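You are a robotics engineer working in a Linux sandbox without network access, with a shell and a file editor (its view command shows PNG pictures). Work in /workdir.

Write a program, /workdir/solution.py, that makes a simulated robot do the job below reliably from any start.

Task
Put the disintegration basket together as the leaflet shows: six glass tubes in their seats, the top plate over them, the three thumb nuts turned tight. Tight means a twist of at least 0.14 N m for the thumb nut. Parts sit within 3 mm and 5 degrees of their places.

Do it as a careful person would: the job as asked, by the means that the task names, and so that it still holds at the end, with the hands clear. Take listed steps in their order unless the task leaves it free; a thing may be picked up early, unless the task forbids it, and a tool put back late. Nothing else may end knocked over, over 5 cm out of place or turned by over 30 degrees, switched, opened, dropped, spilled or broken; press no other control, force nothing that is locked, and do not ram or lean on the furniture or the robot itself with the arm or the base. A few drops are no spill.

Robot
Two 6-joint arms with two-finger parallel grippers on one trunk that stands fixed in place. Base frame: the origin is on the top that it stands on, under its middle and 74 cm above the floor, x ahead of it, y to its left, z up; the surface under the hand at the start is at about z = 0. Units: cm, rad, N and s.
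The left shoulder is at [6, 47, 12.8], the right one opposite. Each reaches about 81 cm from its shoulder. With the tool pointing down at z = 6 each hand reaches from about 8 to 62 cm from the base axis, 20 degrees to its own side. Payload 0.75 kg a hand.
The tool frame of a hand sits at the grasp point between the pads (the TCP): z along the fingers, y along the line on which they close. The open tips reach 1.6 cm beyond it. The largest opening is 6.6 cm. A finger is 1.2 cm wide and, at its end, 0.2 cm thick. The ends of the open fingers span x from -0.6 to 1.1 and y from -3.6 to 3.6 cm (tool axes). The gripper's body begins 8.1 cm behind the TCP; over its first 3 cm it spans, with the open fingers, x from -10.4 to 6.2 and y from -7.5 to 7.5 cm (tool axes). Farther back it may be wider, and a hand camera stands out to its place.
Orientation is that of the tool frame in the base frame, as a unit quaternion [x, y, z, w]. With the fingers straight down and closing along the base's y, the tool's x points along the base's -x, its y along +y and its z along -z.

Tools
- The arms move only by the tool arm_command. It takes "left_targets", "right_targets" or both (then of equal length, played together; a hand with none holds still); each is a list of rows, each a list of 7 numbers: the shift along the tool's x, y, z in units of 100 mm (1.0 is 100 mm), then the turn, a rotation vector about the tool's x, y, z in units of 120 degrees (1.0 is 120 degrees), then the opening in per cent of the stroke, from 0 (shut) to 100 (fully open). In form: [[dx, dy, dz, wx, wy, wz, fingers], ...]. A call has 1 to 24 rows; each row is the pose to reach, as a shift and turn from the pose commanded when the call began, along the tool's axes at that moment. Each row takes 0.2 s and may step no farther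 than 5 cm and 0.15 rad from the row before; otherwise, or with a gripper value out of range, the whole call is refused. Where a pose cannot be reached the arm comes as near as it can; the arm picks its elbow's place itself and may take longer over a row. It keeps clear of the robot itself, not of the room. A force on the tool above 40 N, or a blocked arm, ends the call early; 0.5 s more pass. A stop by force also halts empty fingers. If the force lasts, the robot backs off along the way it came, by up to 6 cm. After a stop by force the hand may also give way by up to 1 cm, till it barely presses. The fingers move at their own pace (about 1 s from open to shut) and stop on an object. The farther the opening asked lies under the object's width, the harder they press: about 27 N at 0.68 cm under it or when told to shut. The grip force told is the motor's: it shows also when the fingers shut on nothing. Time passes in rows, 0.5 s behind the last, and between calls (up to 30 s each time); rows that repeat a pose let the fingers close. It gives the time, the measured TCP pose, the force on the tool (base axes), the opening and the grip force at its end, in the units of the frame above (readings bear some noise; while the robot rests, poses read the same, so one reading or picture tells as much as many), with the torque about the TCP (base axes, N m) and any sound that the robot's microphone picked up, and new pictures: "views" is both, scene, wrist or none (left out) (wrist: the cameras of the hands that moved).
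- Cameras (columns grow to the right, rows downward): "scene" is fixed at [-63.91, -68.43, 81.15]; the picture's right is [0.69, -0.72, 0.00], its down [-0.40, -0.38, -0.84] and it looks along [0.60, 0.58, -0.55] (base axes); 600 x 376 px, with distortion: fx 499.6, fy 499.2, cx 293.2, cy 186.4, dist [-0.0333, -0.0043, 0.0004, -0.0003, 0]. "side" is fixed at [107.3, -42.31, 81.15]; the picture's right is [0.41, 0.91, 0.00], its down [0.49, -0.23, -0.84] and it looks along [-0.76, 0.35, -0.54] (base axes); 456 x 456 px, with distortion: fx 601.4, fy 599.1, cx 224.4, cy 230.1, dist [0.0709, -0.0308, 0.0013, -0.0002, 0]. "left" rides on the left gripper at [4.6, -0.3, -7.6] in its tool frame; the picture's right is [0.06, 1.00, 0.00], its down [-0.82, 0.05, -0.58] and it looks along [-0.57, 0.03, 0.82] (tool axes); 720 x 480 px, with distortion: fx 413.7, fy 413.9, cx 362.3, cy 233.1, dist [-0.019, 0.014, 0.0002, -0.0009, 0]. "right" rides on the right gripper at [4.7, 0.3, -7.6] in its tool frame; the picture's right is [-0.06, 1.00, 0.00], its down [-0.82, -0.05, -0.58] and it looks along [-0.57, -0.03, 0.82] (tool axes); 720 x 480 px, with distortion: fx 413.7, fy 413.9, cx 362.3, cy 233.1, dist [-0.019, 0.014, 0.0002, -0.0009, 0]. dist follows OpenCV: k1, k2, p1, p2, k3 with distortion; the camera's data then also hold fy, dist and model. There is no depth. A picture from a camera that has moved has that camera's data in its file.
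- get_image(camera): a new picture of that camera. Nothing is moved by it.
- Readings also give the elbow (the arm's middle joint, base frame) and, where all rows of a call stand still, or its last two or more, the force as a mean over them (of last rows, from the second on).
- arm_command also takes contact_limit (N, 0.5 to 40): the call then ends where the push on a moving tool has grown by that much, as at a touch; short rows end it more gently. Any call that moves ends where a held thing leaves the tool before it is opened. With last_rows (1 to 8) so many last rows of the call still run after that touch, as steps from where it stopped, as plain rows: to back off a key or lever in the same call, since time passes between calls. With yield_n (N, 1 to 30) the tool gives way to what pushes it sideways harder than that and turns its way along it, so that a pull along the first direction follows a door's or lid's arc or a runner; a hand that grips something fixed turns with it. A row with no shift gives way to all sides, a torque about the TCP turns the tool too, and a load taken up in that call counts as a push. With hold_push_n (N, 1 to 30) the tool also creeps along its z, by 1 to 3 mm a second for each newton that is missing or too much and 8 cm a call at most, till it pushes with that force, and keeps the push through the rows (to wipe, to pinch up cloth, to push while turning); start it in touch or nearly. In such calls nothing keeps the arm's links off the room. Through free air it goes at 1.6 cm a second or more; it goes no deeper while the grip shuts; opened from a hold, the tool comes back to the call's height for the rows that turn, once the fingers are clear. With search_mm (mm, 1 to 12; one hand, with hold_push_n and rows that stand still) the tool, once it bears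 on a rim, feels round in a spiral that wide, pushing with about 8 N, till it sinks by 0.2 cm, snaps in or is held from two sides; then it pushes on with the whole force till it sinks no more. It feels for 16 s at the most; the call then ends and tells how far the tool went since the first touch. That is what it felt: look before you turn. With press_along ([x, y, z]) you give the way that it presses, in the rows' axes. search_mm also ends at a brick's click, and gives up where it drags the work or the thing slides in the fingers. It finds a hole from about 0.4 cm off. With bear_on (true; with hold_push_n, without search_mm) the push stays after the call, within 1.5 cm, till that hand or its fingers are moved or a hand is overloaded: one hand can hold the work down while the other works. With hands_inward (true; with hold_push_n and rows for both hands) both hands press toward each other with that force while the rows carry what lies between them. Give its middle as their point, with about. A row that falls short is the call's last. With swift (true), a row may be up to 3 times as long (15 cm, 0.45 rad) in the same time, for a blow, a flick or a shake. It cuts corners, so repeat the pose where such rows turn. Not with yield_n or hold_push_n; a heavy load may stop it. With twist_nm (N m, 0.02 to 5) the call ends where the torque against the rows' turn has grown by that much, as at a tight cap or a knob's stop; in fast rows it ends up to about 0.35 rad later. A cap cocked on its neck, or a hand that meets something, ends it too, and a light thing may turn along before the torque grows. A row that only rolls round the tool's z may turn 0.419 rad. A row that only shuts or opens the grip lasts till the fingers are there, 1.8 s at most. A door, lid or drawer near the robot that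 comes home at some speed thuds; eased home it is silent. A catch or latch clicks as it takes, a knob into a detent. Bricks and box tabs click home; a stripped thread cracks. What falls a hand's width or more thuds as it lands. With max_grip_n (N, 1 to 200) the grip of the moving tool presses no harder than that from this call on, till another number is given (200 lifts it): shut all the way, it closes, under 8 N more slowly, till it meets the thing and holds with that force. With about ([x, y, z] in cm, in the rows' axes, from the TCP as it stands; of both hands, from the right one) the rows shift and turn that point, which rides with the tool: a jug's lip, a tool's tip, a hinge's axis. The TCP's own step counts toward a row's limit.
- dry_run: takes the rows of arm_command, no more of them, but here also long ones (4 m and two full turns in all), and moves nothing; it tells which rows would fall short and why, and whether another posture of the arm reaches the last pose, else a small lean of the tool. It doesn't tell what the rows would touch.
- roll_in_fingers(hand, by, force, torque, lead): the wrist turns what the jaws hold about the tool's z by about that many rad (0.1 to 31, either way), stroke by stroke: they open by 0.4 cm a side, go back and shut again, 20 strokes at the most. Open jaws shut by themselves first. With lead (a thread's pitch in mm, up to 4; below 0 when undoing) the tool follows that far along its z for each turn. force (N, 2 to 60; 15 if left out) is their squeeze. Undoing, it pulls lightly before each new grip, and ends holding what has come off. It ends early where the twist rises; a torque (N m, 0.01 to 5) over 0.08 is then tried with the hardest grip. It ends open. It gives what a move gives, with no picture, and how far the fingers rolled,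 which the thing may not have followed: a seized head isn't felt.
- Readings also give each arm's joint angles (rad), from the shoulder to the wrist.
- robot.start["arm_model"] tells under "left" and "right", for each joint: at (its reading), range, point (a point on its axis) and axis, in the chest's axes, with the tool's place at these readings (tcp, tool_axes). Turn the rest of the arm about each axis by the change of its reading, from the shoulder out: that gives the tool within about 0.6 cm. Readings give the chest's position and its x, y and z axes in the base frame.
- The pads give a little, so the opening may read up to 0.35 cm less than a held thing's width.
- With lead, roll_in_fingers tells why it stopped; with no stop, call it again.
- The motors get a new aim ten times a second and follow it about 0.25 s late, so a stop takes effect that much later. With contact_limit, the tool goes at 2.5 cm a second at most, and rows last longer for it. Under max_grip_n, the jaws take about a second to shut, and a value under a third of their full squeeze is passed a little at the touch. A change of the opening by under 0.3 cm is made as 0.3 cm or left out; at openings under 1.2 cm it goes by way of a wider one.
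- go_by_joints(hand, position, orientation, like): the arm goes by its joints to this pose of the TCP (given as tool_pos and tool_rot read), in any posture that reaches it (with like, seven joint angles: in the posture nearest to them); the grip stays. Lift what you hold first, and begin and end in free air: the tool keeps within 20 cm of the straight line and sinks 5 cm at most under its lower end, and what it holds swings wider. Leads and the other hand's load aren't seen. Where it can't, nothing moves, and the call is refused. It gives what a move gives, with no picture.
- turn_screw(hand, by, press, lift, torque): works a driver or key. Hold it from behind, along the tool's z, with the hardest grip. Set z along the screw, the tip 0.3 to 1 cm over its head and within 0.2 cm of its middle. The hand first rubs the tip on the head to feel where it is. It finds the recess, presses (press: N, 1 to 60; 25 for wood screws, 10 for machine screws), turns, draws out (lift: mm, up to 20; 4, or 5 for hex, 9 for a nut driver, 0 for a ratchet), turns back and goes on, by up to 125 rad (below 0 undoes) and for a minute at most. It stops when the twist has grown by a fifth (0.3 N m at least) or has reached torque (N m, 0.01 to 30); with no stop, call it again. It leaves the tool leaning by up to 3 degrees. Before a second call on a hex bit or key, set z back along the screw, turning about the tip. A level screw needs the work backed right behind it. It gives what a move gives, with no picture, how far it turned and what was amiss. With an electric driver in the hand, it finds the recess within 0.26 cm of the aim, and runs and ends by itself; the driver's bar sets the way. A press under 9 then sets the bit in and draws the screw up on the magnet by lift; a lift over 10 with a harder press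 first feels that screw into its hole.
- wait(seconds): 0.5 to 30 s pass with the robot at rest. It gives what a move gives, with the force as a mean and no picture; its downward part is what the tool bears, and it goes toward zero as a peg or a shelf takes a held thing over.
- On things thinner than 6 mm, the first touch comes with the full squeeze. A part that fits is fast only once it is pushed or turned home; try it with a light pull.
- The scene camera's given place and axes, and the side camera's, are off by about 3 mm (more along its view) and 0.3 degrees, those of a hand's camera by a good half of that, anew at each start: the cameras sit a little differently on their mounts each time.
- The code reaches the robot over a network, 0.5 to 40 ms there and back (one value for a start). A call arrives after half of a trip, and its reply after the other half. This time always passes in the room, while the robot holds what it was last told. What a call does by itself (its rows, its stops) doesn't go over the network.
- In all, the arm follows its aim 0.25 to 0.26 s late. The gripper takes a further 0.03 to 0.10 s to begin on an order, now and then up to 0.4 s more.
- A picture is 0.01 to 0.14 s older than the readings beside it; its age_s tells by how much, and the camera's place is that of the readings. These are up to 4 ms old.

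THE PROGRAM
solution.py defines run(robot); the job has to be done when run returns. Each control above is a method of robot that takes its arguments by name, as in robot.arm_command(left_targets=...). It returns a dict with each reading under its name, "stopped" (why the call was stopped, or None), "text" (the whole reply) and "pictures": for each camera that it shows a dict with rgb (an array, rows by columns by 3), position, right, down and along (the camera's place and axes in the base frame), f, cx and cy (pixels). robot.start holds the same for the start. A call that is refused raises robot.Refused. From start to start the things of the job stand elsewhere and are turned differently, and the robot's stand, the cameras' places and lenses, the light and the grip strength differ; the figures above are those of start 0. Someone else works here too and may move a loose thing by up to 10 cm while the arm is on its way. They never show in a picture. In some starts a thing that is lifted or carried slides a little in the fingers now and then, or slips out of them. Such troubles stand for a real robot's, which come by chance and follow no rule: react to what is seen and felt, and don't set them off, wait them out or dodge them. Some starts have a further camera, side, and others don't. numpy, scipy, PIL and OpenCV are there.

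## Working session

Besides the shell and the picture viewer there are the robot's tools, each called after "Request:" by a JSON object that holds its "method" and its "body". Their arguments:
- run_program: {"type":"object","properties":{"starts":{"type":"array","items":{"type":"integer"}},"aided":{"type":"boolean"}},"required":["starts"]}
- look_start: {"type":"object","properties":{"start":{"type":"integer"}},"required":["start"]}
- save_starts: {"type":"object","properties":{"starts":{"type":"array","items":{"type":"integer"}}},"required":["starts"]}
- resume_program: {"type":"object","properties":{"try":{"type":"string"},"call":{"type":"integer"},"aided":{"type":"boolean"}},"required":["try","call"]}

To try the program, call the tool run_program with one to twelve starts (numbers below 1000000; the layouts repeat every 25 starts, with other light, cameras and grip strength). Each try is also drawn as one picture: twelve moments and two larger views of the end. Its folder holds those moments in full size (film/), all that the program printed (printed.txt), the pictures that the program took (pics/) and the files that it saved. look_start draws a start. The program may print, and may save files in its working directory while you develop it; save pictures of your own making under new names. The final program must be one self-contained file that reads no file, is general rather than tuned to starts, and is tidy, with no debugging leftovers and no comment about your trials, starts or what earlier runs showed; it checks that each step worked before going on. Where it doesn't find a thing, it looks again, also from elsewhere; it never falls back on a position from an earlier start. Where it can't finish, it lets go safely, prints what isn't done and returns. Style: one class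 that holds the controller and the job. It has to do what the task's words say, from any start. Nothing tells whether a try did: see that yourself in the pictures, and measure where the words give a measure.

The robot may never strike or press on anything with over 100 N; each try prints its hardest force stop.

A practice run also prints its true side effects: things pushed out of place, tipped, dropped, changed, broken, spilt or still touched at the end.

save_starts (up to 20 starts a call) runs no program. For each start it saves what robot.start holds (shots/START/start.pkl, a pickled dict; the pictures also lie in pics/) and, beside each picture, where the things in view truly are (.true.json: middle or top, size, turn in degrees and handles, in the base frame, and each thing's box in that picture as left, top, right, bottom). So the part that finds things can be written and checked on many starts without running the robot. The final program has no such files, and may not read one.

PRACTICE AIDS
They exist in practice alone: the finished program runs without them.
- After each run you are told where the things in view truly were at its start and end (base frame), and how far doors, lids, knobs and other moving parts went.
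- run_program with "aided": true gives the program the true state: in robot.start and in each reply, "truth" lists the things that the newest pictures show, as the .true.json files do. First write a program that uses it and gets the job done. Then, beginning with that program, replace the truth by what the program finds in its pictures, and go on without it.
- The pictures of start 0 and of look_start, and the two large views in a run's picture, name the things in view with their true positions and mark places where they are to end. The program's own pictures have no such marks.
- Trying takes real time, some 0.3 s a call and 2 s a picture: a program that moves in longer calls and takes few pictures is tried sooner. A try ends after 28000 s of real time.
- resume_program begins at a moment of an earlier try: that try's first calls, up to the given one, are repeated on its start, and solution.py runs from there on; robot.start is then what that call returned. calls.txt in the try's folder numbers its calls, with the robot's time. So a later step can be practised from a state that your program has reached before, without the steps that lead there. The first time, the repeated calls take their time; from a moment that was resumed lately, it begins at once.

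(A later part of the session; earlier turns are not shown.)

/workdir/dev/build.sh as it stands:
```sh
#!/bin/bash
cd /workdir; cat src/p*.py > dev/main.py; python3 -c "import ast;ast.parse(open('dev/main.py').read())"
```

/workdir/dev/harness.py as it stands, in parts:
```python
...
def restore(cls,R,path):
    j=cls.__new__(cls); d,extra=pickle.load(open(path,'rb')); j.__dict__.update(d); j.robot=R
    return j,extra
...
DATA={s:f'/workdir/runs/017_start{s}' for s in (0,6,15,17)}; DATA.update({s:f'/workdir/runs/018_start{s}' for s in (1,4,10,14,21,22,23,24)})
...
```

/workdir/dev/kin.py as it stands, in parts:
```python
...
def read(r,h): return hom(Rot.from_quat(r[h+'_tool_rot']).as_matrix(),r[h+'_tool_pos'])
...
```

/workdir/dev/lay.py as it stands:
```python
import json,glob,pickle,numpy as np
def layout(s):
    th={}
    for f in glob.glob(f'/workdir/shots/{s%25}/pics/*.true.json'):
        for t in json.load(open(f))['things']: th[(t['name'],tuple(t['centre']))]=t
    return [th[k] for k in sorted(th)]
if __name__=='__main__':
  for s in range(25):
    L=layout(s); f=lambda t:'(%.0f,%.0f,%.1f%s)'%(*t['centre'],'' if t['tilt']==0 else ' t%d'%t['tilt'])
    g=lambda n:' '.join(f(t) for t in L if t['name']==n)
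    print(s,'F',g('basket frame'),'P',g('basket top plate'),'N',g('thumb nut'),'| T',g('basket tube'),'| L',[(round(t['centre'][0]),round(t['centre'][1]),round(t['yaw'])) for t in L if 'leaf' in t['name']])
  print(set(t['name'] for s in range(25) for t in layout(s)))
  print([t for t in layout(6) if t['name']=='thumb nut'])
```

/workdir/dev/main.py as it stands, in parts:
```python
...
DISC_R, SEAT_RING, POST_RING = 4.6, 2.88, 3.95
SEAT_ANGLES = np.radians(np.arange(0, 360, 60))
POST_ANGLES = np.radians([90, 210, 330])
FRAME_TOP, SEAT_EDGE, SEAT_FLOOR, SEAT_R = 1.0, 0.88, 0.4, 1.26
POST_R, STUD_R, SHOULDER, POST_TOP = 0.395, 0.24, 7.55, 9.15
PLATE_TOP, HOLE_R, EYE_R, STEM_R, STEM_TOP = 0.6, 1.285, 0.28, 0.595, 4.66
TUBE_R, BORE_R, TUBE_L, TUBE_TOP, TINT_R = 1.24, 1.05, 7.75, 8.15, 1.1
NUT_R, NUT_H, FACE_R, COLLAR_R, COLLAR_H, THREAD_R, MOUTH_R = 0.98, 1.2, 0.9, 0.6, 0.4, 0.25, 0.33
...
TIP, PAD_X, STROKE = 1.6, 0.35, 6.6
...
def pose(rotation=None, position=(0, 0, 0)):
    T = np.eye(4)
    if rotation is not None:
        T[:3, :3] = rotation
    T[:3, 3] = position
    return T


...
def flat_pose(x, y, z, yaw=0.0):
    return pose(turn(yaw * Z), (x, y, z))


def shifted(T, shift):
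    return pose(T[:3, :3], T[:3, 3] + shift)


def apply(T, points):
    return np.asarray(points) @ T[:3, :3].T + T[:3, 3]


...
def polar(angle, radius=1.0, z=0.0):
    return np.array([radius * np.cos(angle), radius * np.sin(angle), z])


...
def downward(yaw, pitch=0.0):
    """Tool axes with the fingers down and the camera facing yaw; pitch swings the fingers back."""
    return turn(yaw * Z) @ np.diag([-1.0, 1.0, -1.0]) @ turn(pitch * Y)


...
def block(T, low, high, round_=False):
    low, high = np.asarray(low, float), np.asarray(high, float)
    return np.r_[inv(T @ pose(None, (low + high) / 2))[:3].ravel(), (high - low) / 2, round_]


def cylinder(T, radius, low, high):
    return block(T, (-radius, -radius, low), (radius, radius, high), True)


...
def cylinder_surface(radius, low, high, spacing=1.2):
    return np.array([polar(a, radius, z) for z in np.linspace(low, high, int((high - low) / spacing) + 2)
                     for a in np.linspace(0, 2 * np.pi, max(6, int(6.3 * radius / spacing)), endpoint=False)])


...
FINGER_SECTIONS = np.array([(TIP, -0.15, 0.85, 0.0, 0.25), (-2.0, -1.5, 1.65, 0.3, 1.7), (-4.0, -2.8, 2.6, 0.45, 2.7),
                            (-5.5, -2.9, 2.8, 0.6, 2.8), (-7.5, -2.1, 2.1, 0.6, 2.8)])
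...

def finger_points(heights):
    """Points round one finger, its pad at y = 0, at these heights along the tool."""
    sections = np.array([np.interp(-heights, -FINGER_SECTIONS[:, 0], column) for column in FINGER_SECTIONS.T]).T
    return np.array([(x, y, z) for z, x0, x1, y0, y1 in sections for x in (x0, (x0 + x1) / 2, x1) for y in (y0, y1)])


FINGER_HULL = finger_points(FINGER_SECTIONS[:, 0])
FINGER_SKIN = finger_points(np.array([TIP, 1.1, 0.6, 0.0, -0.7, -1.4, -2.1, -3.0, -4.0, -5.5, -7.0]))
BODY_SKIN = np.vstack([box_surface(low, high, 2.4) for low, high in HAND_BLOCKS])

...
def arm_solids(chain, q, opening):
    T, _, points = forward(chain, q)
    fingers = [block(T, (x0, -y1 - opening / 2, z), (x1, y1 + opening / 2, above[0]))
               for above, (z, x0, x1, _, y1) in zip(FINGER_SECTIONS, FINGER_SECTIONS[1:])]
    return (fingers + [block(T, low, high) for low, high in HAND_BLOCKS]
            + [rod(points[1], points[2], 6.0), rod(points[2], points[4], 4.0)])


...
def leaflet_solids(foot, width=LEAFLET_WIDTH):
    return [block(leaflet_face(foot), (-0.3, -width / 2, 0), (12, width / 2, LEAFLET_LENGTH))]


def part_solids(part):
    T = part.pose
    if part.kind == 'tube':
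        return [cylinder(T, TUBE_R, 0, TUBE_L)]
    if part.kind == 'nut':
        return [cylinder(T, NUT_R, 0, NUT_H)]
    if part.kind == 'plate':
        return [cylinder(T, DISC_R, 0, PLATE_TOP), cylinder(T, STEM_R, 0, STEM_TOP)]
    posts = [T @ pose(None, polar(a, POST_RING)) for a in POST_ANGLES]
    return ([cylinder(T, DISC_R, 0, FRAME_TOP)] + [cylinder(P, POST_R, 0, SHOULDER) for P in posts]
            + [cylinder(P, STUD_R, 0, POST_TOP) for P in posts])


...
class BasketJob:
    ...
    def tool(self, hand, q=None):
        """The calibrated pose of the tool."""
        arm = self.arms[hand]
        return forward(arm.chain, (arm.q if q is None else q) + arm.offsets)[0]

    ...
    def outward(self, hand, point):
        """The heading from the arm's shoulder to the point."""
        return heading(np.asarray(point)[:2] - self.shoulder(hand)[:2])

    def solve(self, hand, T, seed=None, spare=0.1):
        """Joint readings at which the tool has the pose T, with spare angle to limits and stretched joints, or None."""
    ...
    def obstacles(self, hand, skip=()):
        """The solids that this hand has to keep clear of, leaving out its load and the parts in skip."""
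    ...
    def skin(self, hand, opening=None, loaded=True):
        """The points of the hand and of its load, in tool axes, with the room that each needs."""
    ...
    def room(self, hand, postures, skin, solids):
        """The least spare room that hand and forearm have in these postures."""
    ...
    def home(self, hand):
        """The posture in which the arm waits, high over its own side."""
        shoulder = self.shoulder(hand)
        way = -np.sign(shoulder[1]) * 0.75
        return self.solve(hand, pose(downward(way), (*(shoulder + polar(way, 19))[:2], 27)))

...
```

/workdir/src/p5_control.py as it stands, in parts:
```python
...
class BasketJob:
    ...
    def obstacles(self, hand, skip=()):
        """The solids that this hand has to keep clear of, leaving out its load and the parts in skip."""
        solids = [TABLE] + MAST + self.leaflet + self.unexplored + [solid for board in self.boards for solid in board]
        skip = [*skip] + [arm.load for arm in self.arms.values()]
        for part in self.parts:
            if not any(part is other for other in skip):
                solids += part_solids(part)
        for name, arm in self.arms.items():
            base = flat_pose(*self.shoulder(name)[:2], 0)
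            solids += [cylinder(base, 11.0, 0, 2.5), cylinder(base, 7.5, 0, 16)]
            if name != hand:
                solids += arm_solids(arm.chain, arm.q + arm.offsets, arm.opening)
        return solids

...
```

```bash
cd /workdir && cat dev/exp5.py dev/exp6.py dev/exp7.py dev/exp8.py; python3 dev/lay.py | cut -c1-260
```

```text
from exp2 import *
def tr(R):
    out=''
    for t in R.truth:
        if t['name']=='basket frame' or (t['name']=='thumb nut' and t['centre'][2]>5): out+=' %s %s y%.0f t%.0f'%(t['name'][-5:],t['centre'],t['yaw'],t['tilt'])+str({k:v for k,v in t.items() if k not in('name','centre','yaw','tilt','size','foot_top_z','box')})
    return out
def roll(j,h,angles,fingers,dz=0,**o):
    a=j.arms[h]; rows=[[0,0,dz*(i+1)/len(angles)/10,0,0,float(x/np.radians(120)),float(f/STROKE*100)] for i,(x,f) in enumerate(zip(angles,fingers))]
    r=j.note(j.robot.arm_command(**{h+'_targets':rows},**o)); a.fingers=rows[-1][-1]
    a.aim=inverse(a.chain,forward(a.chain,a.aim)[0]@flat_pose(0,0,dz,angles[-1]),a.aim+np.eye(6)[5]*angles[-1]); return r
def run(robot):
    R=Proxy(robot); j,x=restore(BasketJob,R,'/workdir/runs/012_start18/ck_touch.pkl'); h='right'; a=j.arms[h]
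    s=lambda tag,r:print(tag,'q5 %.2f'%a.q[5],j.tool(h)[:3,3],'F',a.force,'Mz %.2f'%a.torque[2],'o',a.opening,r['stopped'] or '')
    r=roll(j,h,[0.4,0.8,1.2],[0]*3); s('fwd',r)
    for k in range(20):
        r=roll(j,h,[0,-.4,-.8,-1.2,-1.6,-2.0,-2.4,-2.4],[2.8]*7+[0],dz=0.03*(k>3))
        if k%4==0: s('back',r)
        r=roll(j,h,[.4,.8,1.2,1.6,2.0,2.4],[0]*6); s('fwd%d'%k,r)
        if k%2==1 or k>11: R.get_image(camera=h); print('   ',tr(R))
        if k==10: save(j,R,'k10')
        if r['stopped']: break
from exp5 import *
def mz(j,h,n=4):
    a=j.arms[h]; j.send(h,[a.aim]*n); T=forward(a.chain,a.q)[0]
    return 'tw %.3f lag %.1f'%(a.torque@T[:3,2],1000*(a.aim[5]-a.q[5]))
def run(robot):
    R=Proxy(robot); j,x=restore(BasketJob,R,'/workdir/runs/012_start18/ck_touch.pkl'); h='right'; a=j.arms[h]
    s=lambda tag,r:print(tag,'q5 %.2f'%a.q[5],j.tool(h)[:3,3],'Mz %.2f'%a.torque[2],'lag %.1f'%(1000*(a.aim[5]-a.q[5])),'o',a.opening,r['stopped'] or '')
    r=roll(j,h,[0.4,0.8,1.2],[0]*3); T=j.tool(h); j.grip(h,2.9); T[2,3]=x['P'][2,3]+0.6+0.5+1.7; j.settle(h,T,0.05,height=0.06); s('set',r)
    for k in range(20):
        r=roll(j,h,[0,-.4,-.8,-1.2,-1.6,-2.0,-2.4,-2.4],[2.8]*7+[0])
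        if k==11: save(j,R,'k11',**x)
        r=roll(j,h,[.4,.8,1.2,1.6,2.0,2.4],[0]*6,twist_nm=0.08)
        if k%3==0 or k>9: s('fwd%d'%k,r); 
        if k>9: R.get_image(camera=h); print('   ',mz(j,h),tr(R))
        if r['stopped']: print(r['text'].split('chest axes')[1][60:600]); break
        fr=[t for t in R.truth or [] if t['name']=='basket frame']
        if k>9 and abs(wrap(fr[0]['yaw']+12,360))>15: break
from exp6 import *
def run(robot):
    R=Proxy(robot); j,x=restore(BasketJob,R,'/workdir/runs/012_start18/ck_touch.pkl'); h='right'; a=j.arms[h]; V=[]
    s=lambda tag,r:print(tag,'q5 %.2f'%a.q[5],j.tool(h)[:3,3],'Mz %.2f'%a.torque[2],'lag %.1f'%(1000*(a.aim[5]-a.q[5])),'o',a.opening,r['stopped'] or '')
    r=roll(j,h,[0.4,0.8,1.2],[0]*3); zt=x['P'][2,3]+0.6+0.5+1.7; N=flat_pose(*j.tool(h)[:2,3],x['P'][2,3]+1.1); j.relax(h)
    for k in range(20):
        r=roll(j,h,[0,-.4,-.8,-1.2,-1.6,-2.0,-2.4],[2.8]*7)
        v=j.look(h); f=fit_model([v],N,nut_edges,(12,8,6,4,2,2),[.003,.003,.01,1,1,.1]); v.fit=('nut',f.pose); V.append(v); N=f.pose
        T=j.tool(h); e=apply(inv(T),N[:3,3]); print(k,'nut',N[:3,3],'%.2f'%f.score,'in tool',e,'z %.2f'%T[2,3],tr(R))
        fr=[t for t in R.truth or [] if t['name']=='basket frame']
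        if abs(wrap(fr[0]['yaw']+12,360))>25: break
        G=pose(downward(heading(-T[:3,0])),(*N[:2,3],zt))@pose(None,(0,0.11,0))
        if norm((G-T)[:2,3])>0.1 or abs(T[2,3]-zt)>0.12: j.settle(h,G,0.08,height=0.1); j.relax(h)
        if k>=10: save(j,R,'k%d'%k,N=N,**x)
        r=roll(j,h,[0,.4,.8,1.2,1.6,2.0,2.4],[0]*7,twist_nm=0.08)
        if r['stopped']: print(r['stopped']); break
    pickle.dump([slimview(v) for v in V],open('views.pkl','wb'))
from exp6 import *
def run(robot):
    R=Proxy(robot); j,x=restore(BasketJob,R,'/workdir/runs/015_start18/ck_k15.pkl'); h='right'; a=j.arms[h]
    j.grip(h,0); print(mz(j,h))
    for push in (0,12,24):
        for k in range(2):
            o=dict(hold_push_n=push) if push else {}
            r=roll(j,h,[0,0,0,.05,.1,.15,.2,.25,.3,.3,.3,.3],[0]*12,**o); T=forward(a.chain,a.q)[0]
            R.get_image(camera=h); print(push,'tw %.3f'%(a.torque@T[:3,2]),'lag %.1f'%(1000*(a.aim[5]-a.q[5])),'F',a.force,j.tool(h)[:3,3],r['stopped'],tr(R))
0 F (19,6,4.6) P (24,-14,3.2) N (8,-32,0.6) (16,-21,1.4) (22,-31,1.0 t90) | T (10,35,3.9) (15,24,4.7) (17,14,1.8 t81) (18,31,4.7) (20,25,4.7) (24,25,4.7) | L [(49, 0, -101)]
1 F (24,10,4.6) P (18,-11,3.2) N (14,-31,0.6) (18,-27,1.4) (21,-22,1.4) | T (12,33,1.7 t83) (15,29,4.7) (16,14,1.2 t90) (21,34,4.7) (31,31,1.3 t90) (31,38,1.2 t90) | L [(43, 0, -93)]
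2 F (21,4,4.6) P (18,-14,3.2) N (10,-26,0.6) (23,-24,1.4) (24,-29,1.4) | T (13,18,3.9) (14,35,4.7) (18,28,4.7) (21,18,3.9) (30,40,1.2 t90) (32,36,1.2 t90) | L [(46, 6, -78)]
3 F (20,-3,4.6) P (19,-21,3.2) N (9,-29,1.4) (10,-17,1.4) (19,-35,1.4) | T (9,33,3.9) (12,20,4.7) (14,15,3.9) (14,29,4.7) (18,22,4.7) (22,15,3.9) | L [(44, 2, -104)]
4 F (22,2,4.6) P (16,-18,3.2) N (2,-34,0.6) (17,-29,1.4) (18,-33,1.4) | T (3,33,3.9) (5,13,1.3 t90) (8,23,4.7) (15,34,3.9) (20,34,3.9) (21,10,1.9 t80) | L [(40, -2, -91)]
5 F (23,9,4.6) P (23,-12,3.2) N (11,-34,0.6) (13,-19,1.4) (21,-24,1.4) | T (8,28,1.2 t90) (9,34,3.9) (20,27,4.7) (22,18,3.9) (23,32,4.7) (23,39,3.9) | L [(45, 8, -99)]
6 F (15,5,4.6) P (14,-19,3.2) N (5,-31,0.6 t180) (15,-36,0.6) (19,-33,1.4) | T (3,18,1.2 t90) (4,27,3.9) (13,18,4.7) (17,22,4.7) (18,36,1.2 t90) (19,18,4.7) | L [(44, 2, -108)]
7 F (18,10,4.6) P (27,-18,3.2) N (8,-28,0.6) (12,-14,0.6) (25,-30,1.4) | T (15,18,3.9) (17,27,4.7) (18,38,3.9) (25,18,3.9) (26,30,4.7) (27,39,3.9) | L [(43, 11, -84)]
8 F (15,4,4.6) P (22,-18,3.2) N (17,-39,0.6) (20,-28,1.4) (21,-32,1.4) | T (9,28,1.2 t90) (16,18,4.7) (19,26,4.7) (24,24,4.7) (24,10,1.3 t90) (25,34,3.9) | L [(47, 6, -108)]
9 F (25,-1,4.6) P (25,-21,3.2) N (17,-27,1.4) (17,-38,1.4) (23,-38,1.4) | T (9,20,1.3 t90) (9,29,3.9) (18,13,4.7) (21,18,4.7) (23,8,3.9) (31,26,1.2 t90) | L [(44, -4, -93)]
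10 F (25,-6,4.6) P (24,-19,3.1 t9) N (18,-38,1.0 t90) (19,-41,0.6) (35,-36,0.6) | T (8,32,3.9) (16,8,3.9) (22,17,4.7) (24,25,4.7) (25,8,3.9) (29,32,1.3 t90) | L [(44, -11, -95)]
11 F (24,-7,4.6) P (17,-25,3.2) N (11,-34,0.6) (24,-40,1.4) (26,-34,1.4) | T (9,18,1.2 t90) (14,32,3.9) (14,9,3.9) (24,19,4.7) (27,8,3.9) (30,32,1.3 t90) | L [(44, -11, -94)]
12 F (15,-5,4.6) P (13,-29,3.1 t10) N (18,-40,1.4) (23,-28,1.4) (27,-37,1.4) | T (8,17,1.3 t90) (9,25,3.9) (14,20,4.7) (19,33,1.2 t90) (24,18,4.7) (24,8,3.9) | L [(48, -13, -71)]
13 F (20,-3,4.6) P (11,-19,3.2) N (8,-34,1.4) (14,-27,1.4) (18,-35,1.4) | T (3,31,3.9) (11,12,3.9) (19,18,4.7) (19,29,4.7) (21,34,3.9) (21,13,3.9) | L [(42, -3, -96)]
14 F (21,6,4.6) P (22,-10,3.2) N (17,-32,0.6) (20,-30,0.6 t180) (25,-27,1.4) | T (8,34,3.9) (18,14,1.2 t90) (20,34,4.7) (21,39,3.9) (24,28,4.7) (25,18,3.9) | L [(46, 10, -79)]
15 F (17,4,4.6) P (18,-12,3.2) N (18,-34,0.6) (26,-18,1.4) (26,-31,0.6) | T (15,24,4.7) (16,18,3.9) (19,32,2.1 t90) (23,14,1.2 t90) (24,26,4.7) (26,30,2.0 t90) | L [(48, -1, -99)]
16 F (22,3,4.6) P (24,-13,3.2) N (7,-24,0.6) (14,-19,1.4) (24,-29,1.4) | T (10,33,3.9) (16,26,4.7) (18,18,3.9) (21,36,4.7) (24,19,3.9) (30,43,1.3 t90) | L [(47, -4, -77)]
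17 F (15,1,4.6) P (22,-25,3.2) N (8,-31,0.6) (20,-36,1.4) (26,-34,1.4) | T (8,21,1.2 t90) (18,29,4.7) (19,34,3.9) (25,13,3.9) (25,26,4.7) (29,18,2.7 t66) | L [(41, 9, -94)]
18 F (21,-0,4.6) P (23,-19,3.2) N (10,-31,0.6) (22,-36,0.6) (24,-30,1.4) | T (8,25,1.3 t90) (13,34,3.9) (17,15,4.7) (20,24,4.7) (24,13,3.9) (30,21,1.2 t90) | L [(43, 6, -92)]
19 F (16,6,4.6) P (24,-14,3.2) N (14,-31,1.4) (24,-32,1.4) (25,-27,1.4) | T (8,31,3.9) (14,26,4.7) (15,21,4.7) (22,28,4.7) (25,36,4.7) (26,18,3.9) | L [(44, -2, -84)]
20 F (20,2,4.6) P (9,-16,3.2) N (3,-29,0.6) (15,-36,0.6) (16,-29,1.4) | T (2,34,3.9) (4,22,1.2 t90) (11,15,4.7) (17,18,4.7) (17,26,4.7) (26,23,1.2 t90) | L [(44, 4, -94)]
21 F (25,-10,4.6) P (27,-24,3.2) N (11,-34,0.6) (17,-28,1.4) (22,-37,1.4) | T (10,6,1.3 t90) (14,32,1.2 t90) (18,13,4.7) (24,18,4.7) (31,14,1.3 t90) (31,29,1.2 t90) | L [(45, 3, -91)]
22 F (14,8,4.6) P (13,-16,3.0 t9) N (6,-30,0.6) (24,-24,1.4) (24,-18,1.4) | T (9,27,1.2 t90) (10,32,3.9) (15,18,3.9) (18,31,4.7) (24,34,4.7) (32,27,1.2 t90) | L [(46, -7, -92)]
23 F (16,-5,4.6) P (20,-19,3.2) N (2,-29,0.6) (10,-19,1.4) (15,-31,1.4) | T (-9,26,1.3 t90) (5,21,1.3 t90) (16,18,4.7) (19,29,4.7) (20,12,3.9) (21,23,4.7) | L [(39, 9, -91)]
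24 F (16,3,4.6) P (16,-16,2.9 t8) N (4,-30,0.6) (21,-26,1.4) (21,-32,1.4) | T (-1,34,3.9) (17,10,1.9 t80) (17,34,3.9) (20,21,4.7) (22,34,3.9) (23,10,1.2 t90) | L [(44, -5, -99)]
{'basket frame', 'basket tube holder', 'basket top plate', 'top plate holder', 'thumb nut', 'label tape roll', 'basket leaflet', 'basket tube', 'lens wipe box'}
[{'name': 'thumb nut', 'centre': [5.3, -30.6, 0.6], 'size': [2.0, 1.9, 1.2], 'yaw': -127.0, 'tilt': 180, 'foot_top_z': [0.0, 1.2]}, {'name': 'thumb nut', 'centre': [14.9, -36.4, 0.6], 'size': [2.0, 1.9, 1.2], 'yaw': 82.0, 'tilt': 0, 'foot_top_z': [0.0, 1.2]}, 
```

View /workdir/start0/pics/000_scene.png

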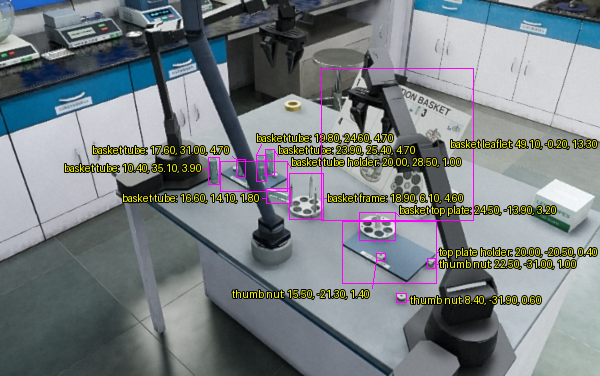

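```bash
cd /workdir && cat dev/exp2.py dev/exp3.py dev/exp4.py; sed -i 's/\[solid for board in self.boards for solid in board\]/self.boards/' src/p5_control.py; dev/build.sh; time python3 /tmp/fork.py
```

```text
from exp1 import *
def truth(R,name): return [t for t in R.start['truth'] if t['name']==name]
def goto(j,h,T): return j.follow(h,j.sweep(h,j.arms[h].q,j.solve(h,T)))
def st(j,h,tag,goal=None):
    a=j.arms[h]; print(tag,'tcp',j.tool(h)[:3,3],'err',difference(j.tool(h),goal)*[57,57,57,10,10,10] if goal is not None else '','F',a.force,'M',a.torque,'open',a.opening)
def best_yaw(j,h,p,yaw):
    o=j.outward(h,p); return o+wrap(yaw-o,np.pi)
def run(robot):
    R=Proxy(robot); j=BasketJob(R); boot(j); save(j,R,'boot'); h='left'; V=[]
    tubes=[t for t in truth(R,'basket tube') if t['tilt']==0]
    for k,t in enumerate(tubes):
        c=np.array(t['centre']); base=c-Z*3.9; depth=(1.5,2.0,1.5,1.0)[k]
        yaw=j.outward(h,c); top=base+TUBE_L*Z
        G=pose(downward(yaw),top); G=G@pose(None,(-0.4,0,depth-1.7))
        j.arms[h].fingers=60
        goto(j,h,shifted(G,7*Z)); j.move(h,shifted(G,(depth+1.5)*Z)); v=j.look(h)
        f=fit_model([v],flat_pose(*base),tube_edges,(10,6,4,2,2),LEVEL); print('tube',base,f.pose[:3,3],f.score,f.groups); v.fit=('tube',f.pose); V.append(v)
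        G=pose(downward(yaw),f.pose[:3,3]+TUBE_L*Z)@pose(None,(-0.4,0,depth-1.7))
        j.settle(h,G,0.08); st(j,h,'at grasp',G); j.grip(h,0); st(j,h,'gripped',G)
        held=inv(j.tool(h))@f.pose
        v=j.look(h); g=fit_model([v],v.tool@held,tube_edges,(6,4,2,2)); v.fit=('tube',g.pose); V.append(v)
        j.move(h,shifted(G,10*Z),2.0)
        v=j.look(h); g=fit_model([v],v.tool@held,tube_edges,(8,6,4,2,2)); v.fit=('tube',g.pose); V.append(v)
        held=inv(v.tool)@g.pose; print('held',held[:3,3],held[:3,2],g.score,g.groups)
        a=SEAT_ANGLES[k]; seat=apply(j.frame,polar(a,SEAT_RING)); yaw=best_yaw(j,h,seat,heading(j.frame[:3,0])+a+np.pi/2)
        Rg=downward(yaw); Rg=align(Rg@held[:3,2],Z)@Rg
        P=lambda z: pose(Rg,seat+z*Z-Rg@held[:3,3])
        goto(j,h,P(10.0)); v=j.look(h)
        f=fit_model([v],j.frame,frame_edges,(6,4,2,2),LEVEL); print('frame',f.pose[:3,3],f.score); seat=apply(f.pose,polar(a,SEAT_RING)); v.fit=('frame',f.pose); V.append(v)
        j.move(h,P(1.5)); st(j,h,'low',P(1.5)); n=R.n; j.settle(h,P(1.3),0.04,held[:3,3]); print('settle calls',R.n-n); st(j,h,'settled',P(1.3))
        v=j.look(h); g=fit_model([v],v.tool@held,tube_edges,(4,2,2)); v.fit=('tube',g.pose); V.append(v); print('held',(inv(v.tool)@g.pose)[:3,3])
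        for z in (0.6,0.2,-0.2,-0.6):
            j.move(h,P(z),0.2,learn=False); st(j,h,f'z{z}',P(z))
        v=j.look(h); g=fit_model([v],v.tool@held,tube_edges,(4,2,2)); v.fit=('tube',g.pose); V.append(v); print('in seat',apply(inv(j.frame),g.pose[:3,3]),polar(a,SEAT_RING),(inv(v.tool)@g.pose)[:3,3])
        j.grip(h,3.2); st(j,h,'open'); j.move(h,shifted(j.tool(h),6*Z))
        v=j.look(h); g=fit_model([v],flat_pose(*seat[:2],0.4),tube_edges,(4,2,2),[.05,.05,.1,1,1,1]); v.fit=('tube',g.pose); V.append(v); print('left',apply(inv(j.frame),g.pose[:3,3]),g.pose[:3,2],g.score)
    goto(j,h,pose(downward(-1.0),(19,27,24)))
    save(j,R,'tubes'); pickle.dump([slimview(v) for v in V],open('views.pkl','wb'))
from exp2 import *
def run(robot):
    R=Proxy(robot); j,_=restore(BasketJob,R,'/workdir/runs/009_start18/ck_tubes.pkl'); h='right'; V=[]
    import lay; L=lay.layout(18); c=np.array([t for t in L if t['name']=='basket top plate'][0]['centre']); c[2]=1.4
    fm=lambda e:frame_edges(e,range(4))
    def shot(kind,T,model,reach,slack=FREE):
        v=j.look(h); f=fit_model([v],T if not callable(T) else T(v),model,reach,slack); v.fit=(kind,f.pose); V.append(v); return v,f
    goto(j,h,j.viewpoint(h,c,22,j.outward(h,c))); v=j.look(h); f=find_disc(v,'plate',(c[0]-9,c[1]-9,c[0]+9,c[1]+9),0.8); P=f.pose; print('plate',P[:3,3],P[:3,2],f.score)
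    F=j.frame; yF=j.outward(h,F[:3,3])
    goto(j,h,j.viewpoint(h,F[:3,3]+8*Z,16,yF,0,0.45)); v,f=shot('frame',F,fm,(12,8,6,4,2,2),LEVEL); F=f.pose; print('frame',F[:3,3],f.score,f.groups)
    yP=j.outward(h,P[:3,3]); k=wrap(heading(F[:3,0])-heading(P[:3,0])-(yF-yP),2*np.pi/3); yP-=k/2; yF+=k/2
    G=pose(downward(yP),apply(P,STEM_TOP*Z))@pose(None,(-0.4,0,2.2-1.7)); j.arms[h].fingers=50
    goto(j,h,shifted(G,10*Z)); j.move(h,shifted(G,4*Z)); v,f=shot('plate',P,plate_edges,(8,6,4,2,2)); P=f.pose; print('plate',P[:3,3],P[:3,2],f.score)
    G=pose(downward(yP),apply(P,STEM_TOP*Z))@pose(None,(-0.4,0,2.2-1.7)); j.settle(h,G,0.08); j.grip(h,0); st(j,h,'gripped',G)
    H=inv(j.tool(h))@P; j.move(h,shifted(G,12*Z),2.0); v,f=shot('plate',lambda v:v.tool@H,plate_edges,(10,8,6,4,2,2)); H=inv(v.tool)@f.pose; print('held',H[:3,3],H[:3,2],f.score,f.count,f.groups); st(j,h,'lifted')
    y=heading(f.pose[:3,0])+yF-yP; y+=wrap(heading(F[:3,0])-y,2*np.pi/3)
    at=lambda z:flat_pose(F[0,3],F[1,3],F[2,3]+z,y)@inv(H)
    goto(j,h,at(12)); j.move(h,at(9.8)); j.settle(h,at(9.6),0.04,H[:3,3]); st(j,h,'settled',at(9.6))
    v,f=shot('plate',lambda v:v.tool@H,plate_edges,(4,2,2)); print('held',(inv(v.tool)@f.pose)[:3,3],f.score)
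    save(j,R,'hover',H=H,F=F,y=y)
    for z in (9.0,8.5,8.0,7.6,7.2,6.8):
        j.move(h,at(z),0.2,learn=False); st(j,h,f'z{z}',at(z)); v,f=shot('plate',lambda v:v.tool@H,plate_edges,(6,4,2,2)); print('   in frame',apply(inv(F),f.pose[:3,3]),f.pose[:3,2],(inv(v.tool)@f.pose)[:3,3],f.score)
    j.grip(h,3.0); j.move(h,shifted(j.tool(h),6*Z)); v,f=shot('plate',f.pose,plate_edges,(6,4,2,2)); print('left',apply(inv(F),f.pose[:3,3]),f.pose[:3,2],f.score,f.groups)
    j.plate=f.pose
    for yaw,pitch in ((0,0),(0,-0.6),(0.7,-0.9)):
        q=j.solve(h,j.viewpoint(h,F[:3,3]+8*Z,16,yF+yaw,pitch,0.45))
        if q is not None: j.follow(h,j.sweep(h,j.arms[h].q,q)); v,f=shot('plate',j.plate,plate_edges,(6,4,2,2)); print('see',apply(inv(F),f.pose[:3,3]),f.score)
    goto(j,h,pose(downward(1.0),(19,-22,22)))
    save(j,R,'plate',F=F); pickle.dump([slimview(v) for v in V],open('views.pkl','wb'))
from exp2 import *
def run(robot):
    R=Proxy(robot); j,x=restore(BasketJob,R,'/workdir/runs/010_start18/ck_plate.pkl'); h='right'; V=[]
    def shot(kind,T,model,reach,slack=FREE):
        v=j.look(h); f=fit_model([v],T if not callable(T) else T(v),model,reach,slack); v.fit=(kind,f.pose); V.append(v); return v,f
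    c=np.array([23.95,-30.55,0.7]); o=j.outward(h,c); j.arms[h].fingers=55
    for yaw,pitch,d in ((0,0,14),(0,-0.5,13)):
        q=j.solve(h,j.viewpoint(h,c+Z,d,o+yaw,pitch,0.35))
        if q is None: continue
        j.follow(h,j.sweep(h,j.arms[h].q,q)); v,f=shot('nut',flat_pose(*c),nut_edges,(10,8,6,4,2,2),LEVEL); print('nut',f.pose[:3,3],f.score,f.groups)
        if yaw==0 and pitch==0: N=f.pose
    G=pose(downward(o),N[:3,3]+(0.3+1.7)*Z)
    goto(j,h,shifted(G,6*Z)); j.move(h,shifted(G,2*Z)); v,f=shot('nut',N,nut_edges,(8,6,4,2,2),LEVEL); N=f.pose; print('nut',N[:3,3],f.score)
    G=pose(downward(o),N[:3,3]+(0.3+1.7)*Z); j.settle(h,G,0.05,height=0.08); j.grip(h,0); st(j,h,'gripped',G); H=inv(j.tool(h))@N
    j.move(h,shifted(G,14*Z),2.5); v,f=shot('nut',lambda v:v.tool@H,nut_edges,(8,6,4,2,2),[.03,.03,.01,1,1,.2]); H=inv(v.tool)@f.pose; print('held',H[:3,3],H[:3,2],f.score)
    P=j.plate; studs=[apply(P,polar(a,POST_RING)) for a in POST_ANGLES]; s=min(studs,key=lambda p:norm(p[:2]-j.shoulder(h)[:2])); print('stud',s)
    yaw=best_yaw(j,h,s,heading(s-P[:3,3])); Rg=downward(yaw); at=lambda z:pose(Rg,(s[0],s[1],P[2,3]+z))@pose(None,-H[:3,3])
    goto(j,h,at(7)); v,f=shot('plate',P,plate_edges,(8,6,4,2,2),[.003,.003,.2,5,5,.1]); print('plate',f.pose[:3,3],P[:3,3],f.score,f.count)
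    s=apply(f.pose@inv(P),s); P=f.pose
    j.move(h,at(2.2)); j.settle(h,at(1.9),0.04,H[:3,3]); st(j,h,'settled',at(1.9)); v,f=shot('plate',P,plate_edges,(8,6,4,2,2),[.003,.003,.2,5,5,.1]); print('plate',f.pose[:3,3],f.score,f.count)
    save(j,R,'hover',H=H,P=P,s=s,Rg=Rg)
    for z in (1.6,1.4,1.2,1.0,0.8):
        j.move(h,at(z),0.2,learn=False); st(j,h,f'z{z}',at(z))
    v,f=shot('nut',lambda v:v.tool@H,nut_edges,(8,6,4,2,2),[.03,.03,.01,1,1,.2]); print('held',(inv(v.tool)@f.pose)[:3,3],'nut over plate',f.pose[:3,3]-s)
    save(j,R,'touch',H=H,P=P,s=s,Rg=Rg)
    for k in range(3):
        r=j.note(R.roll_in_fingers(hand=h,by=12.0,lead=0.8,force=15)); print(r['text'][:700] if k==0 else r['text'][:150]); st(j,h,'rolled'); v,f=shot('plate',P,plate_edges,(8,6,4,2,2),[.003,.003,.2,5,5,.1]); print('plate',f.pose[:3,3],f.score)
    pickle.dump([slimview(v) for v in V],open('views.pkl','wb'))
(19, 1) 55
   3 60 -60 0 1.3 [ 2.23 -2.09  0.39] .........................###.. 0.9
   3 60 -50 0 1.3 [ 2.18 -1.75  0.57] ........................###... 0.9
   3 60 -120 -30 1.2 [1.96 1.36 0.94] ###........................... 0.9
   3 60 -60 -30 1.2 [ 2.23 -2.09  0.39] ..........................###. 0.9
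   3 60 -60 30 1.2 [ 2.23 -2.09  0.39] ........................###... 0.9
   3 60 -50 -30 1.2 [ 2.18 -1.75  0.57] .........................###.. 0.9
   3 60 -50 30 1.2 [ 2.18 -1.75  0.57] .......................###.... 0.9
   2 60 -120 0 1.3 [1.96 1.36 0.94] ##............................ 0.9
   2 60 -90 0 1.3 [2.23 2.03 0.42] ............................## 0.9
   3 68 -50 0 0.3 [ 2.23 -2.04  0.71] ........................###... 0.9
   3 68 -50 30 0.3 [ 2.23 -2.04  0.71] .......................###.... 0.9
   2 -72 -120 0 1.2 [2.01 1.6  1.08] ##............................ -1.0
(15, 2) 56
   3 60 -120 0 1.3 [2.09 1.43 0.88] ###........................... 0.9
   3 60 -120 -30 1.2 [2.09 1.43 0.88] .###.......................... 0.9
   3 60 -110 -30 1.2 [2.19 1.61 0.71] ###........................... 0.9
   2 60 -140 0 1.3 [1.84 1.18 1.2 ] ..##.......................... 0.9
   2 60 -130 0 1.3 [1.97 1.29 1.04] .##........................... 0.9
   2 60 -110 0 1.3 [2.19 1.61 0.71] ##............................ 0.9
   3 68 -110 -30 0.3 [2.24 1.84 0.83] ###........................... 0.9
   2 -72 -130 0 1.2 [2.01 1.51 1.18] .##........................... -1.0
   2 -72 -120 0 1.2 [2.14 1.69 1.03] ##............................ -1.0
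   2 60 -140 30 1.2 [1.84 1.18 1.2 ] .##........................... 0.9
   2 60 -130 -30 1.2 [1.97 1.29 1.04] ..##.......................... 0.9
   2 60 -130 30 1.2 [1.97 1.29 1.04] ##............................ 0.9
(22, -1) 61
   3 60 -50 0 1.3 [ 2.09 -1.78  0.5 ] ........................###... 0.9
   3 60 -40 0 1.3 [ 2.01 -1.56  0.68] .......................###.... 0.9
   3 60 -100 30 1.2 [2.04 1.62 0.62] ...........................### 0.9
   3 60 -60 -30 1.2 [ 2.14 -2.17  0.33] ..........................###. 0.9
   3 60 -50 -30 1.2 [ 2.09 -1.78  0.5 ] .........................###.. 0.9
   3 60 -50 30 1.2 [ 2.09 -1.78  0.5 ] .......................###.... 0.9
   3 60 -40 -30 1.2 [ 2.01 -1.56  0.68] ........................###... 0.9
   3 60 -40 30 1.2 [ 2.01 -1.56  0.68] ......................###..... 0.9
   3 60 -30 -30 1.1 [ 1.9  -1.39  0.86] .......................###.... 0.9
   3 60 -30 0 1.1 [ 1.9  -1.39  0.86] ......................###..... 0.9
   3 60 -30 30 1.1 [ 1.9  -1.39  0.86] .....................###...... 0.9
   3 68 -30 -30 0.6 [ 1.95 -1.6   0.95] .......................###.... 0.9
real	0m7.917s
user	0m8.043s
sys	0m0.040s
```

```bash
cd /workdir && mkdir -p bak/src_ctx3 && cp src/* bak/src_ctx3/ && python3 - <<'E'
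import re
p='src/p2_space.py'; s=open(p).read()
s=s.replace('''def finger_points(heights):
    """Points round one finger, its pad at y = 0, at these heights along the tool."""
    sections = np.array([np.interp(-heights, -FINGER_SECTIONS[:, 0], column) for column in FINGER_SECTIONS.T]).T
    return np.array([(x, y, z) for z, x0, x1, y0, y1 in sections for x in (x0, (x0 + x1) / 2, x1) for y in (y0, y1)])


FINGER_HULL = finger_points(FINGER_SECTIONS[:, 0])
FINGER_SKIN = finger_points(np.array([TIP, 1.1, 0.6, 0.0, -0.7, -1.4, -2.1, -3.0, -4.0, -5.5, -7.0]))
''','''def finger_points(sections):
    """Points round one finger, its pad at y = 0."""
    return np.array([(x, y, z) for z, x0, x1, y0, y1 in sections for x in (x0, (x0 + x1) / 2, x1) for y in (y0, y1)])


FINE_SECTIONS = np.array([np.interp([-TIP, -1.1, -0.6, 0.0, 0.7, 1.4, 2.1, 3.0, 4.0, 5.5, 7.4], -FINGER_SECTIONS[:, 0], column)
                          for column in FINGER_SECTIONS.T]).T
FINGER_HULL, FINGER_SKIN = finger_points(FINGER_SECTIONS), finger_points(FINE_SECTIONS)
''')
s=s.replace('''    fingers = [block(T, (x0, -y1 - opening / 2, z), (x1, y1 + opening / 2, above[0]))
               for above, (z, x0, x1, _, y1) in zip(FINGER_SECTIONS, FINGER_SECTIONS[1:])]
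''','''    fingers = [block(T, (x0, -y1 - opening / 2, b[0]), (x1, y1 + opening / 2, a[0]))
               for a, b in zip(FINE_SECTIONS, FINE_SECTIONS[1:]) for _, x0, x1, _, y1 in [(a + b) / 2]]
''')
i=s.index('def part_solids')
s=s[:i]+'''def seat_pose(basket, seat):
    return basket.pose @ pose(None, polar(SEAT_ANGLES[seat], SEAT_RING, SEAT_FLOOR))


def stud_pose(basket, stud):
    """The pose of a nut that is screwed home on this stud."""
    return basket.pose @ pose(None, polar(POST_ANGLES[stud], POST_RING, SHOULDER + PLATE_TOP))


def part_solids(part):
    T = part.pose
    if part.kind == 'tube':
        return [cylinder(T, TUBE_R, 0, TUBE_L)]
    if part.kind == 'nut':
        return [cylinder(T, NUT_R, 0, NUT_H)]
    if part.kind == 'plate':
        return [cylinder(T, DISC_R, 0, PLATE_TOP), cylinder(T, STEM_R, 0, STEM_TOP)]
    posts = [T @ pose(None, polar(a, POST_RING)) for a in POST_ANGLES]
    solids = [cylinder(T, DISC_R, 0, FRAME_TOP)] + [cylinder(P, *post) for P in posts for post in ((POST_R, 0, SHOULDER), (STUD_R, 0, POST_TOP))]
    solids += [cylinder(seat_pose(part, seat), TUBE_R, 0, TUBE_L) for seat in part.filled]
    solids += [cylinder(stud_pose(part, stud), NUT_R, 0, NUT_H + 0.5 * (stud not in part.tight)) for stud in part.nuts]
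    return solids + (part_solids(Record(kind='plate', pose=shifted(T, SHOULDER * Z))) if part.capped else [])


PART_SKIN = {'tube': cylinder_surface(TUBE_R, 0, TUBE_L),
             'nut': np.vstack([cylinder_surface(COLLAR_R, 0, 0.1, 0.5), cylinder_surface(NUT_R, COLLAR_H, NUT_H, 0.5)]),
             'plate': np.vstack([cylinder_surface(r, 0, PLATE_TOP, 0.9) for r in (DISC_R, 3.0, 1.5)]),
             'basket': np.vstack([cylinder_surface(r, 0, FRAME_TOP) for r in (DISC_R, 2.5)]
                                 + [cylinder_surface(POST_R, 2, POST_TOP, 2.0) + polar(a, POST_RING) for a in POST_ANGLES])}
'''
open(p,'w').write(s)
E
dev/build.sh; cat > /tmp/fork.py <<'E'
import sys; sys.path.insert(0,'/workdir/dev')
from main import *
from harness import *
np.set_printoptions(precision=2,suppress=True,linewidth=200)
j,_=restore(BasketJob,None,DATA[4]+'/ck_cal.pkl'); j.unexplored=[]; j.leaflet=leaflet_solids(flat_pose(29.5,0,0)); j.boards=[block(pose(),(8,10,0),(27,36,2)),block(pose(),(8,-36,0),(27,-10,.8))]
for a in j.arms.values(): a.offsets*=0
L,R=j.arms['left'],j.arms['right']
for c in ((19,1),(15,2),(22,0)):
  res=[]
  for tilt in (-86,-78,54,60,66):
   for hz in (2.4,3.4):
    for hd in range(-150,10,10):
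      for dn in (-20,0,20):
        nd=np.radians(hd+dn); F=flat_pose(*c,0,nd-np.pi/2); P=shifted(F,SHOULDER*Z)
        j.parts=[Record(kind='basket',pose=F,filled=set(),capped=True,nuts={1,2},tight={1,2})]
        t=np.radians(tilt)
        if t>0: Rr=downward(np.radians(hd),-t)
        else: Rr=downward(np.radians(hd)+np.pi,-t)
        T=pose(Rr,apply(P,hz*Z))@pose(None,(-PAD_X,0,-.8))
        q=j.solve('left',T)
        if q is None: continue
        R.q=j.home('right'); so=j.obstacles('left')
        rm=j.room('left',[q],j.skin('left',2.6),so)
        if rm<0: continue
        L.q=q; L.opening=1.5; so=j.obstacles('right'); n=apply(P,polar(POST_ANGLES[0],POST_RING,PLATE_TOP+.5+TIP)); ok=[]
        q0=j.solve('right',pose(downward(j.outward('right',n)),n))
        if q0 is None: continue
        for r in np.arange(-2.9,2.91,.2):
            qq=q0.copy(); qq[5]=r; ok.append(j.room('right',[qq],j.skin('right',2.7),so)>-.05)
        s=''.join('#' if o else '.' for o in ok); res.append((max(map(len,s.split('.'))),tilt,hz,hd,dn,round(rm,1),q[2:6],s,T[:3,0][2].round(1),T[:3,2].round(1)))
  print(c,len(res))
  for r in sorted(res,key=lambda r:-r[0]-r[5])[:14]: print('  ',*r)
E
time python3 /tmp/fork.py
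```

```text
(19, 1) 171
   9 66 2.4 -50 0 0.0 [ 2.22 -2.01  0.68  2.42] ..#..#..........#.#..######### -0.9 [ 0.6 -0.7 -0.4]
   8 66 3.4 -40 -20 0.3 [ 2.12 -1.71  0.82  2.26] .............#...#....######## -0.9 [ 0.7 -0.6 -0.4]
   8 66 3.4 -40 0 0.3 [ 2.12 -1.71  0.82  2.26] .................#...########. -0.9 [ 0.7 -0.6 -0.4]
   8 66 3.4 -30 -20 0.2 [ 2.01 -1.52  0.98  2.19] ............#...#....########. -0.9 [ 0.8 -0.5 -0.4]
   8 66 3.4 -30 0 0.2 [ 2.01 -1.52  0.98  2.19] ....................########.. -0.9 [ 0.8 -0.5 -0.4]
   8 66 2.4 -130 -20 0.1 [ 1.86  1.36  1.16 -2.18] ########..#...............#... -0.9 [-0.6 -0.7 -0.4]
   8 66 2.4 -50 20 0.1 [ 2.22 -2.01  0.68  2.42] ....................########.. -0.9 [ 0.6 -0.7 -0.4]
   7 66 3.4 -130 -20 0.6 [ 1.85  1.35  1.16 -2.15] #######...#...........#...#... -0.9 [-0.6 -0.7 -0.4]
   7 66 3.4 -50 -20 0.6 [ 2.21 -1.97  0.66  2.37] ..#...........#...#....####### -0.9 [ 0.6 -0.7 -0.4]
   7 66 3.4 -50 0 0.6 [ 2.21 -1.97  0.66  2.37] ..#..#..........#.#...#######. -0.9 [ 0.6 -0.7 -0.4]
   7 66 3.4 -50 20 0.6 [ 2.21 -1.97  0.66  2.37] .....#...............#######.. -0.9 [ 0.6 -0.7 -0.4]
   7 66 3.4 -40 20 0.3 [ 2.12 -1.71  0.82  2.26] ....#...............#######... -0.9 [ 0.7 -0.6 -0.4]
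   7 66 3.4 -30 20 0.2 [ 2.01 -1.52  0.98  2.19] ...#...........#...#######.... -0.9 [ 0.8 -0.5 -0.4]
   7 66 2.4 -120 -20 0.1 [ 2.    1.51  1.   -2.22] #######..#...............#.#.. -0.9 [-0.5 -0.8 -0.4]
(15, 2) 129
   7 66 3.4 -60 0 0.5 [ 2.32 -2.16  0.6   2.49] ..#.#..........#..#....####### -0.9 [ 0.5 -0.8 -0.4]
   7 66 3.4 -60 20 0.5 [ 2.32 -2.16  0.6   2.49] ..#...#...........#...#######. -0.9 [ 0.5 -0.8 -0.4]
   5 60 3.4 -130 0 0.6 [ 1.96  1.29  1.04 -2.08] #####......................... -0.9 [-0.6 -0.7 -0.5]
   5 60 3.4 -60 0 0.6 [ 2.27 -1.92  0.48  2.24] ........................#####. -0.9 [ 0.4 -0.7 -0.5]
   5 60 3.4 -60 20 0.6 [ 2.27 -1.92  0.48  2.24] ........................#####. -0.9 [ 0.4 -0.7 -0.5]
   5 66 3.4 -150 20 0.6 [ 1.7   1.17  1.41 -2.16] #####.....#...............#... -0.9 [-0.8 -0.5 -0.4]
   5 66 3.4 -140 20 0.6 [ 1.85  1.28  1.26 -2.18] #####....#...............#...# -0.9 [-0.7 -0.6 -0.4]
   5 66 3.4 -130 0 0.6 [ 1.99  1.41  1.1  -2.2 ] #####.....#..#..........#.#... -0.9 [-0.6 -0.7 -0.4]
   5 66 3.4 -120 0 0.6 [ 2.11  1.57  0.95 -2.24] #####....#..#..........#.#...# -0.9 [-0.5 -0.8 -0.4]
   5 66 3.4 -110 -20 0.6 [ 2.22  1.78  0.79 -2.31] #####...............#...#....# -0.9 [-0.3 -0.9 -0.4]
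   5 66 3.4 -60 -20 0.5 [ 2.32 -2.16  0.6   2.49] #...#..........##...#....##### -0.9 [ 0.5 -0.8 -0.4]
   5 66 2.4 -150 20 0.1 [ 1.71  1.18  1.4  -2.19] #####.....#...............#..# -0.9 [-0.8 -0.5 -0.4]
   5 66 2.4 -140 20 0.1 [ 1.86  1.29  1.25 -2.21] #####....#...............#..## -0.9 [-0.7 -0.6 -0.4]
   5 66 2.4 -110 -20 0.1 [ 2.23  1.82  0.8  -2.36] #####...................#.#..# -0.9 [-0.3 -0.9 -0.4]
(22, 0) 153
   9 66 2.4 -50 20 0.1 [ 2.17 -2.09  0.61  2.44] #...............#..#########.. -0.9 [ 0.6 -0.7 -0.4]
   9 66 2.4 -40 20 0.1 [ 2.09 -1.8   0.76  2.29] ...............#..#########..# -0.9 [ 0.7 -0.6 -0.4]
   9 66 2.4 -30 20 0.1 [ 1.98 -1.58  0.92  2.21] .................#########..#. -0.9 [ 0.8 -0.5 -0.4]
   9 66 2.4 -40 0 0.0 [ 2.09 -1.8   0.76  2.29] .#..#.......#..#.#..#########. -0.9 [ 0.7 -0.6 -0.4]
   9 66 2.4 -30 0 0.0 [ 1.98 -1.58  0.92  2.21] #..#..........#.#..#########.. -0.9 [ 0.8 -0.5 -0.4]
   8 66 3.4 -50 0 0.6 [ 2.17 -2.05  0.6   2.39] ..#..#.......#..#....########. -0.9 [ 0.6 -0.7 -0.4]
   8 66 3.4 -50 20 0.6 [ 2.17 -2.05  0.6   2.39] #...............#...########.. -0.9 [ 0.6 -0.7 -0.4]
   8 66 3.4 -40 0 0.6 [ 2.08 -1.76  0.76  2.25] .#..#.......#..#....########.. -0.9 [ 0.7 -0.6 -0.4]
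   8 66 3.4 -40 20 0.6 [ 2.08 -1.76  0.76  2.25] ...............#...########... -0.9 [ 0.7 -0.6 -0.4]
   8 66 3.4 -20 -20 0.3 [ 1.84 -1.4   1.08  2.13] ...........#...#....########.. -0.9 [ 0.9 -0.3 -0.4]
   8 66 2.4 -40 -20 0.1 [ 2.09 -1.8   0.76  2.29] .#...........#...#.#..######## -0.9 [ 0.7 -0.6 -0.4]
   8 66 2.4 -30 -20 0.1 [ 1.98 -1.58  0.92  2.21] #...........#...#.#..########. -0.9 [ 0.8 -0.5 -0.4]
   8 66 2.4 -50 0 0.0 [ 2.17 -2.09  0.61  2.44] #.#..#.......#..#.#..########. -0.9 [ 0.6 -0.7 -0.4]
   7 66 3.4 -50 -20 0.6 [ 2.17 -2.05  0.6   2.39] ..#...........#...#....####### -0.9 [ 0.6 -0.7 -0.4]
real	0m24.072s
user	0m24.085s
sys	0m0.091s
```

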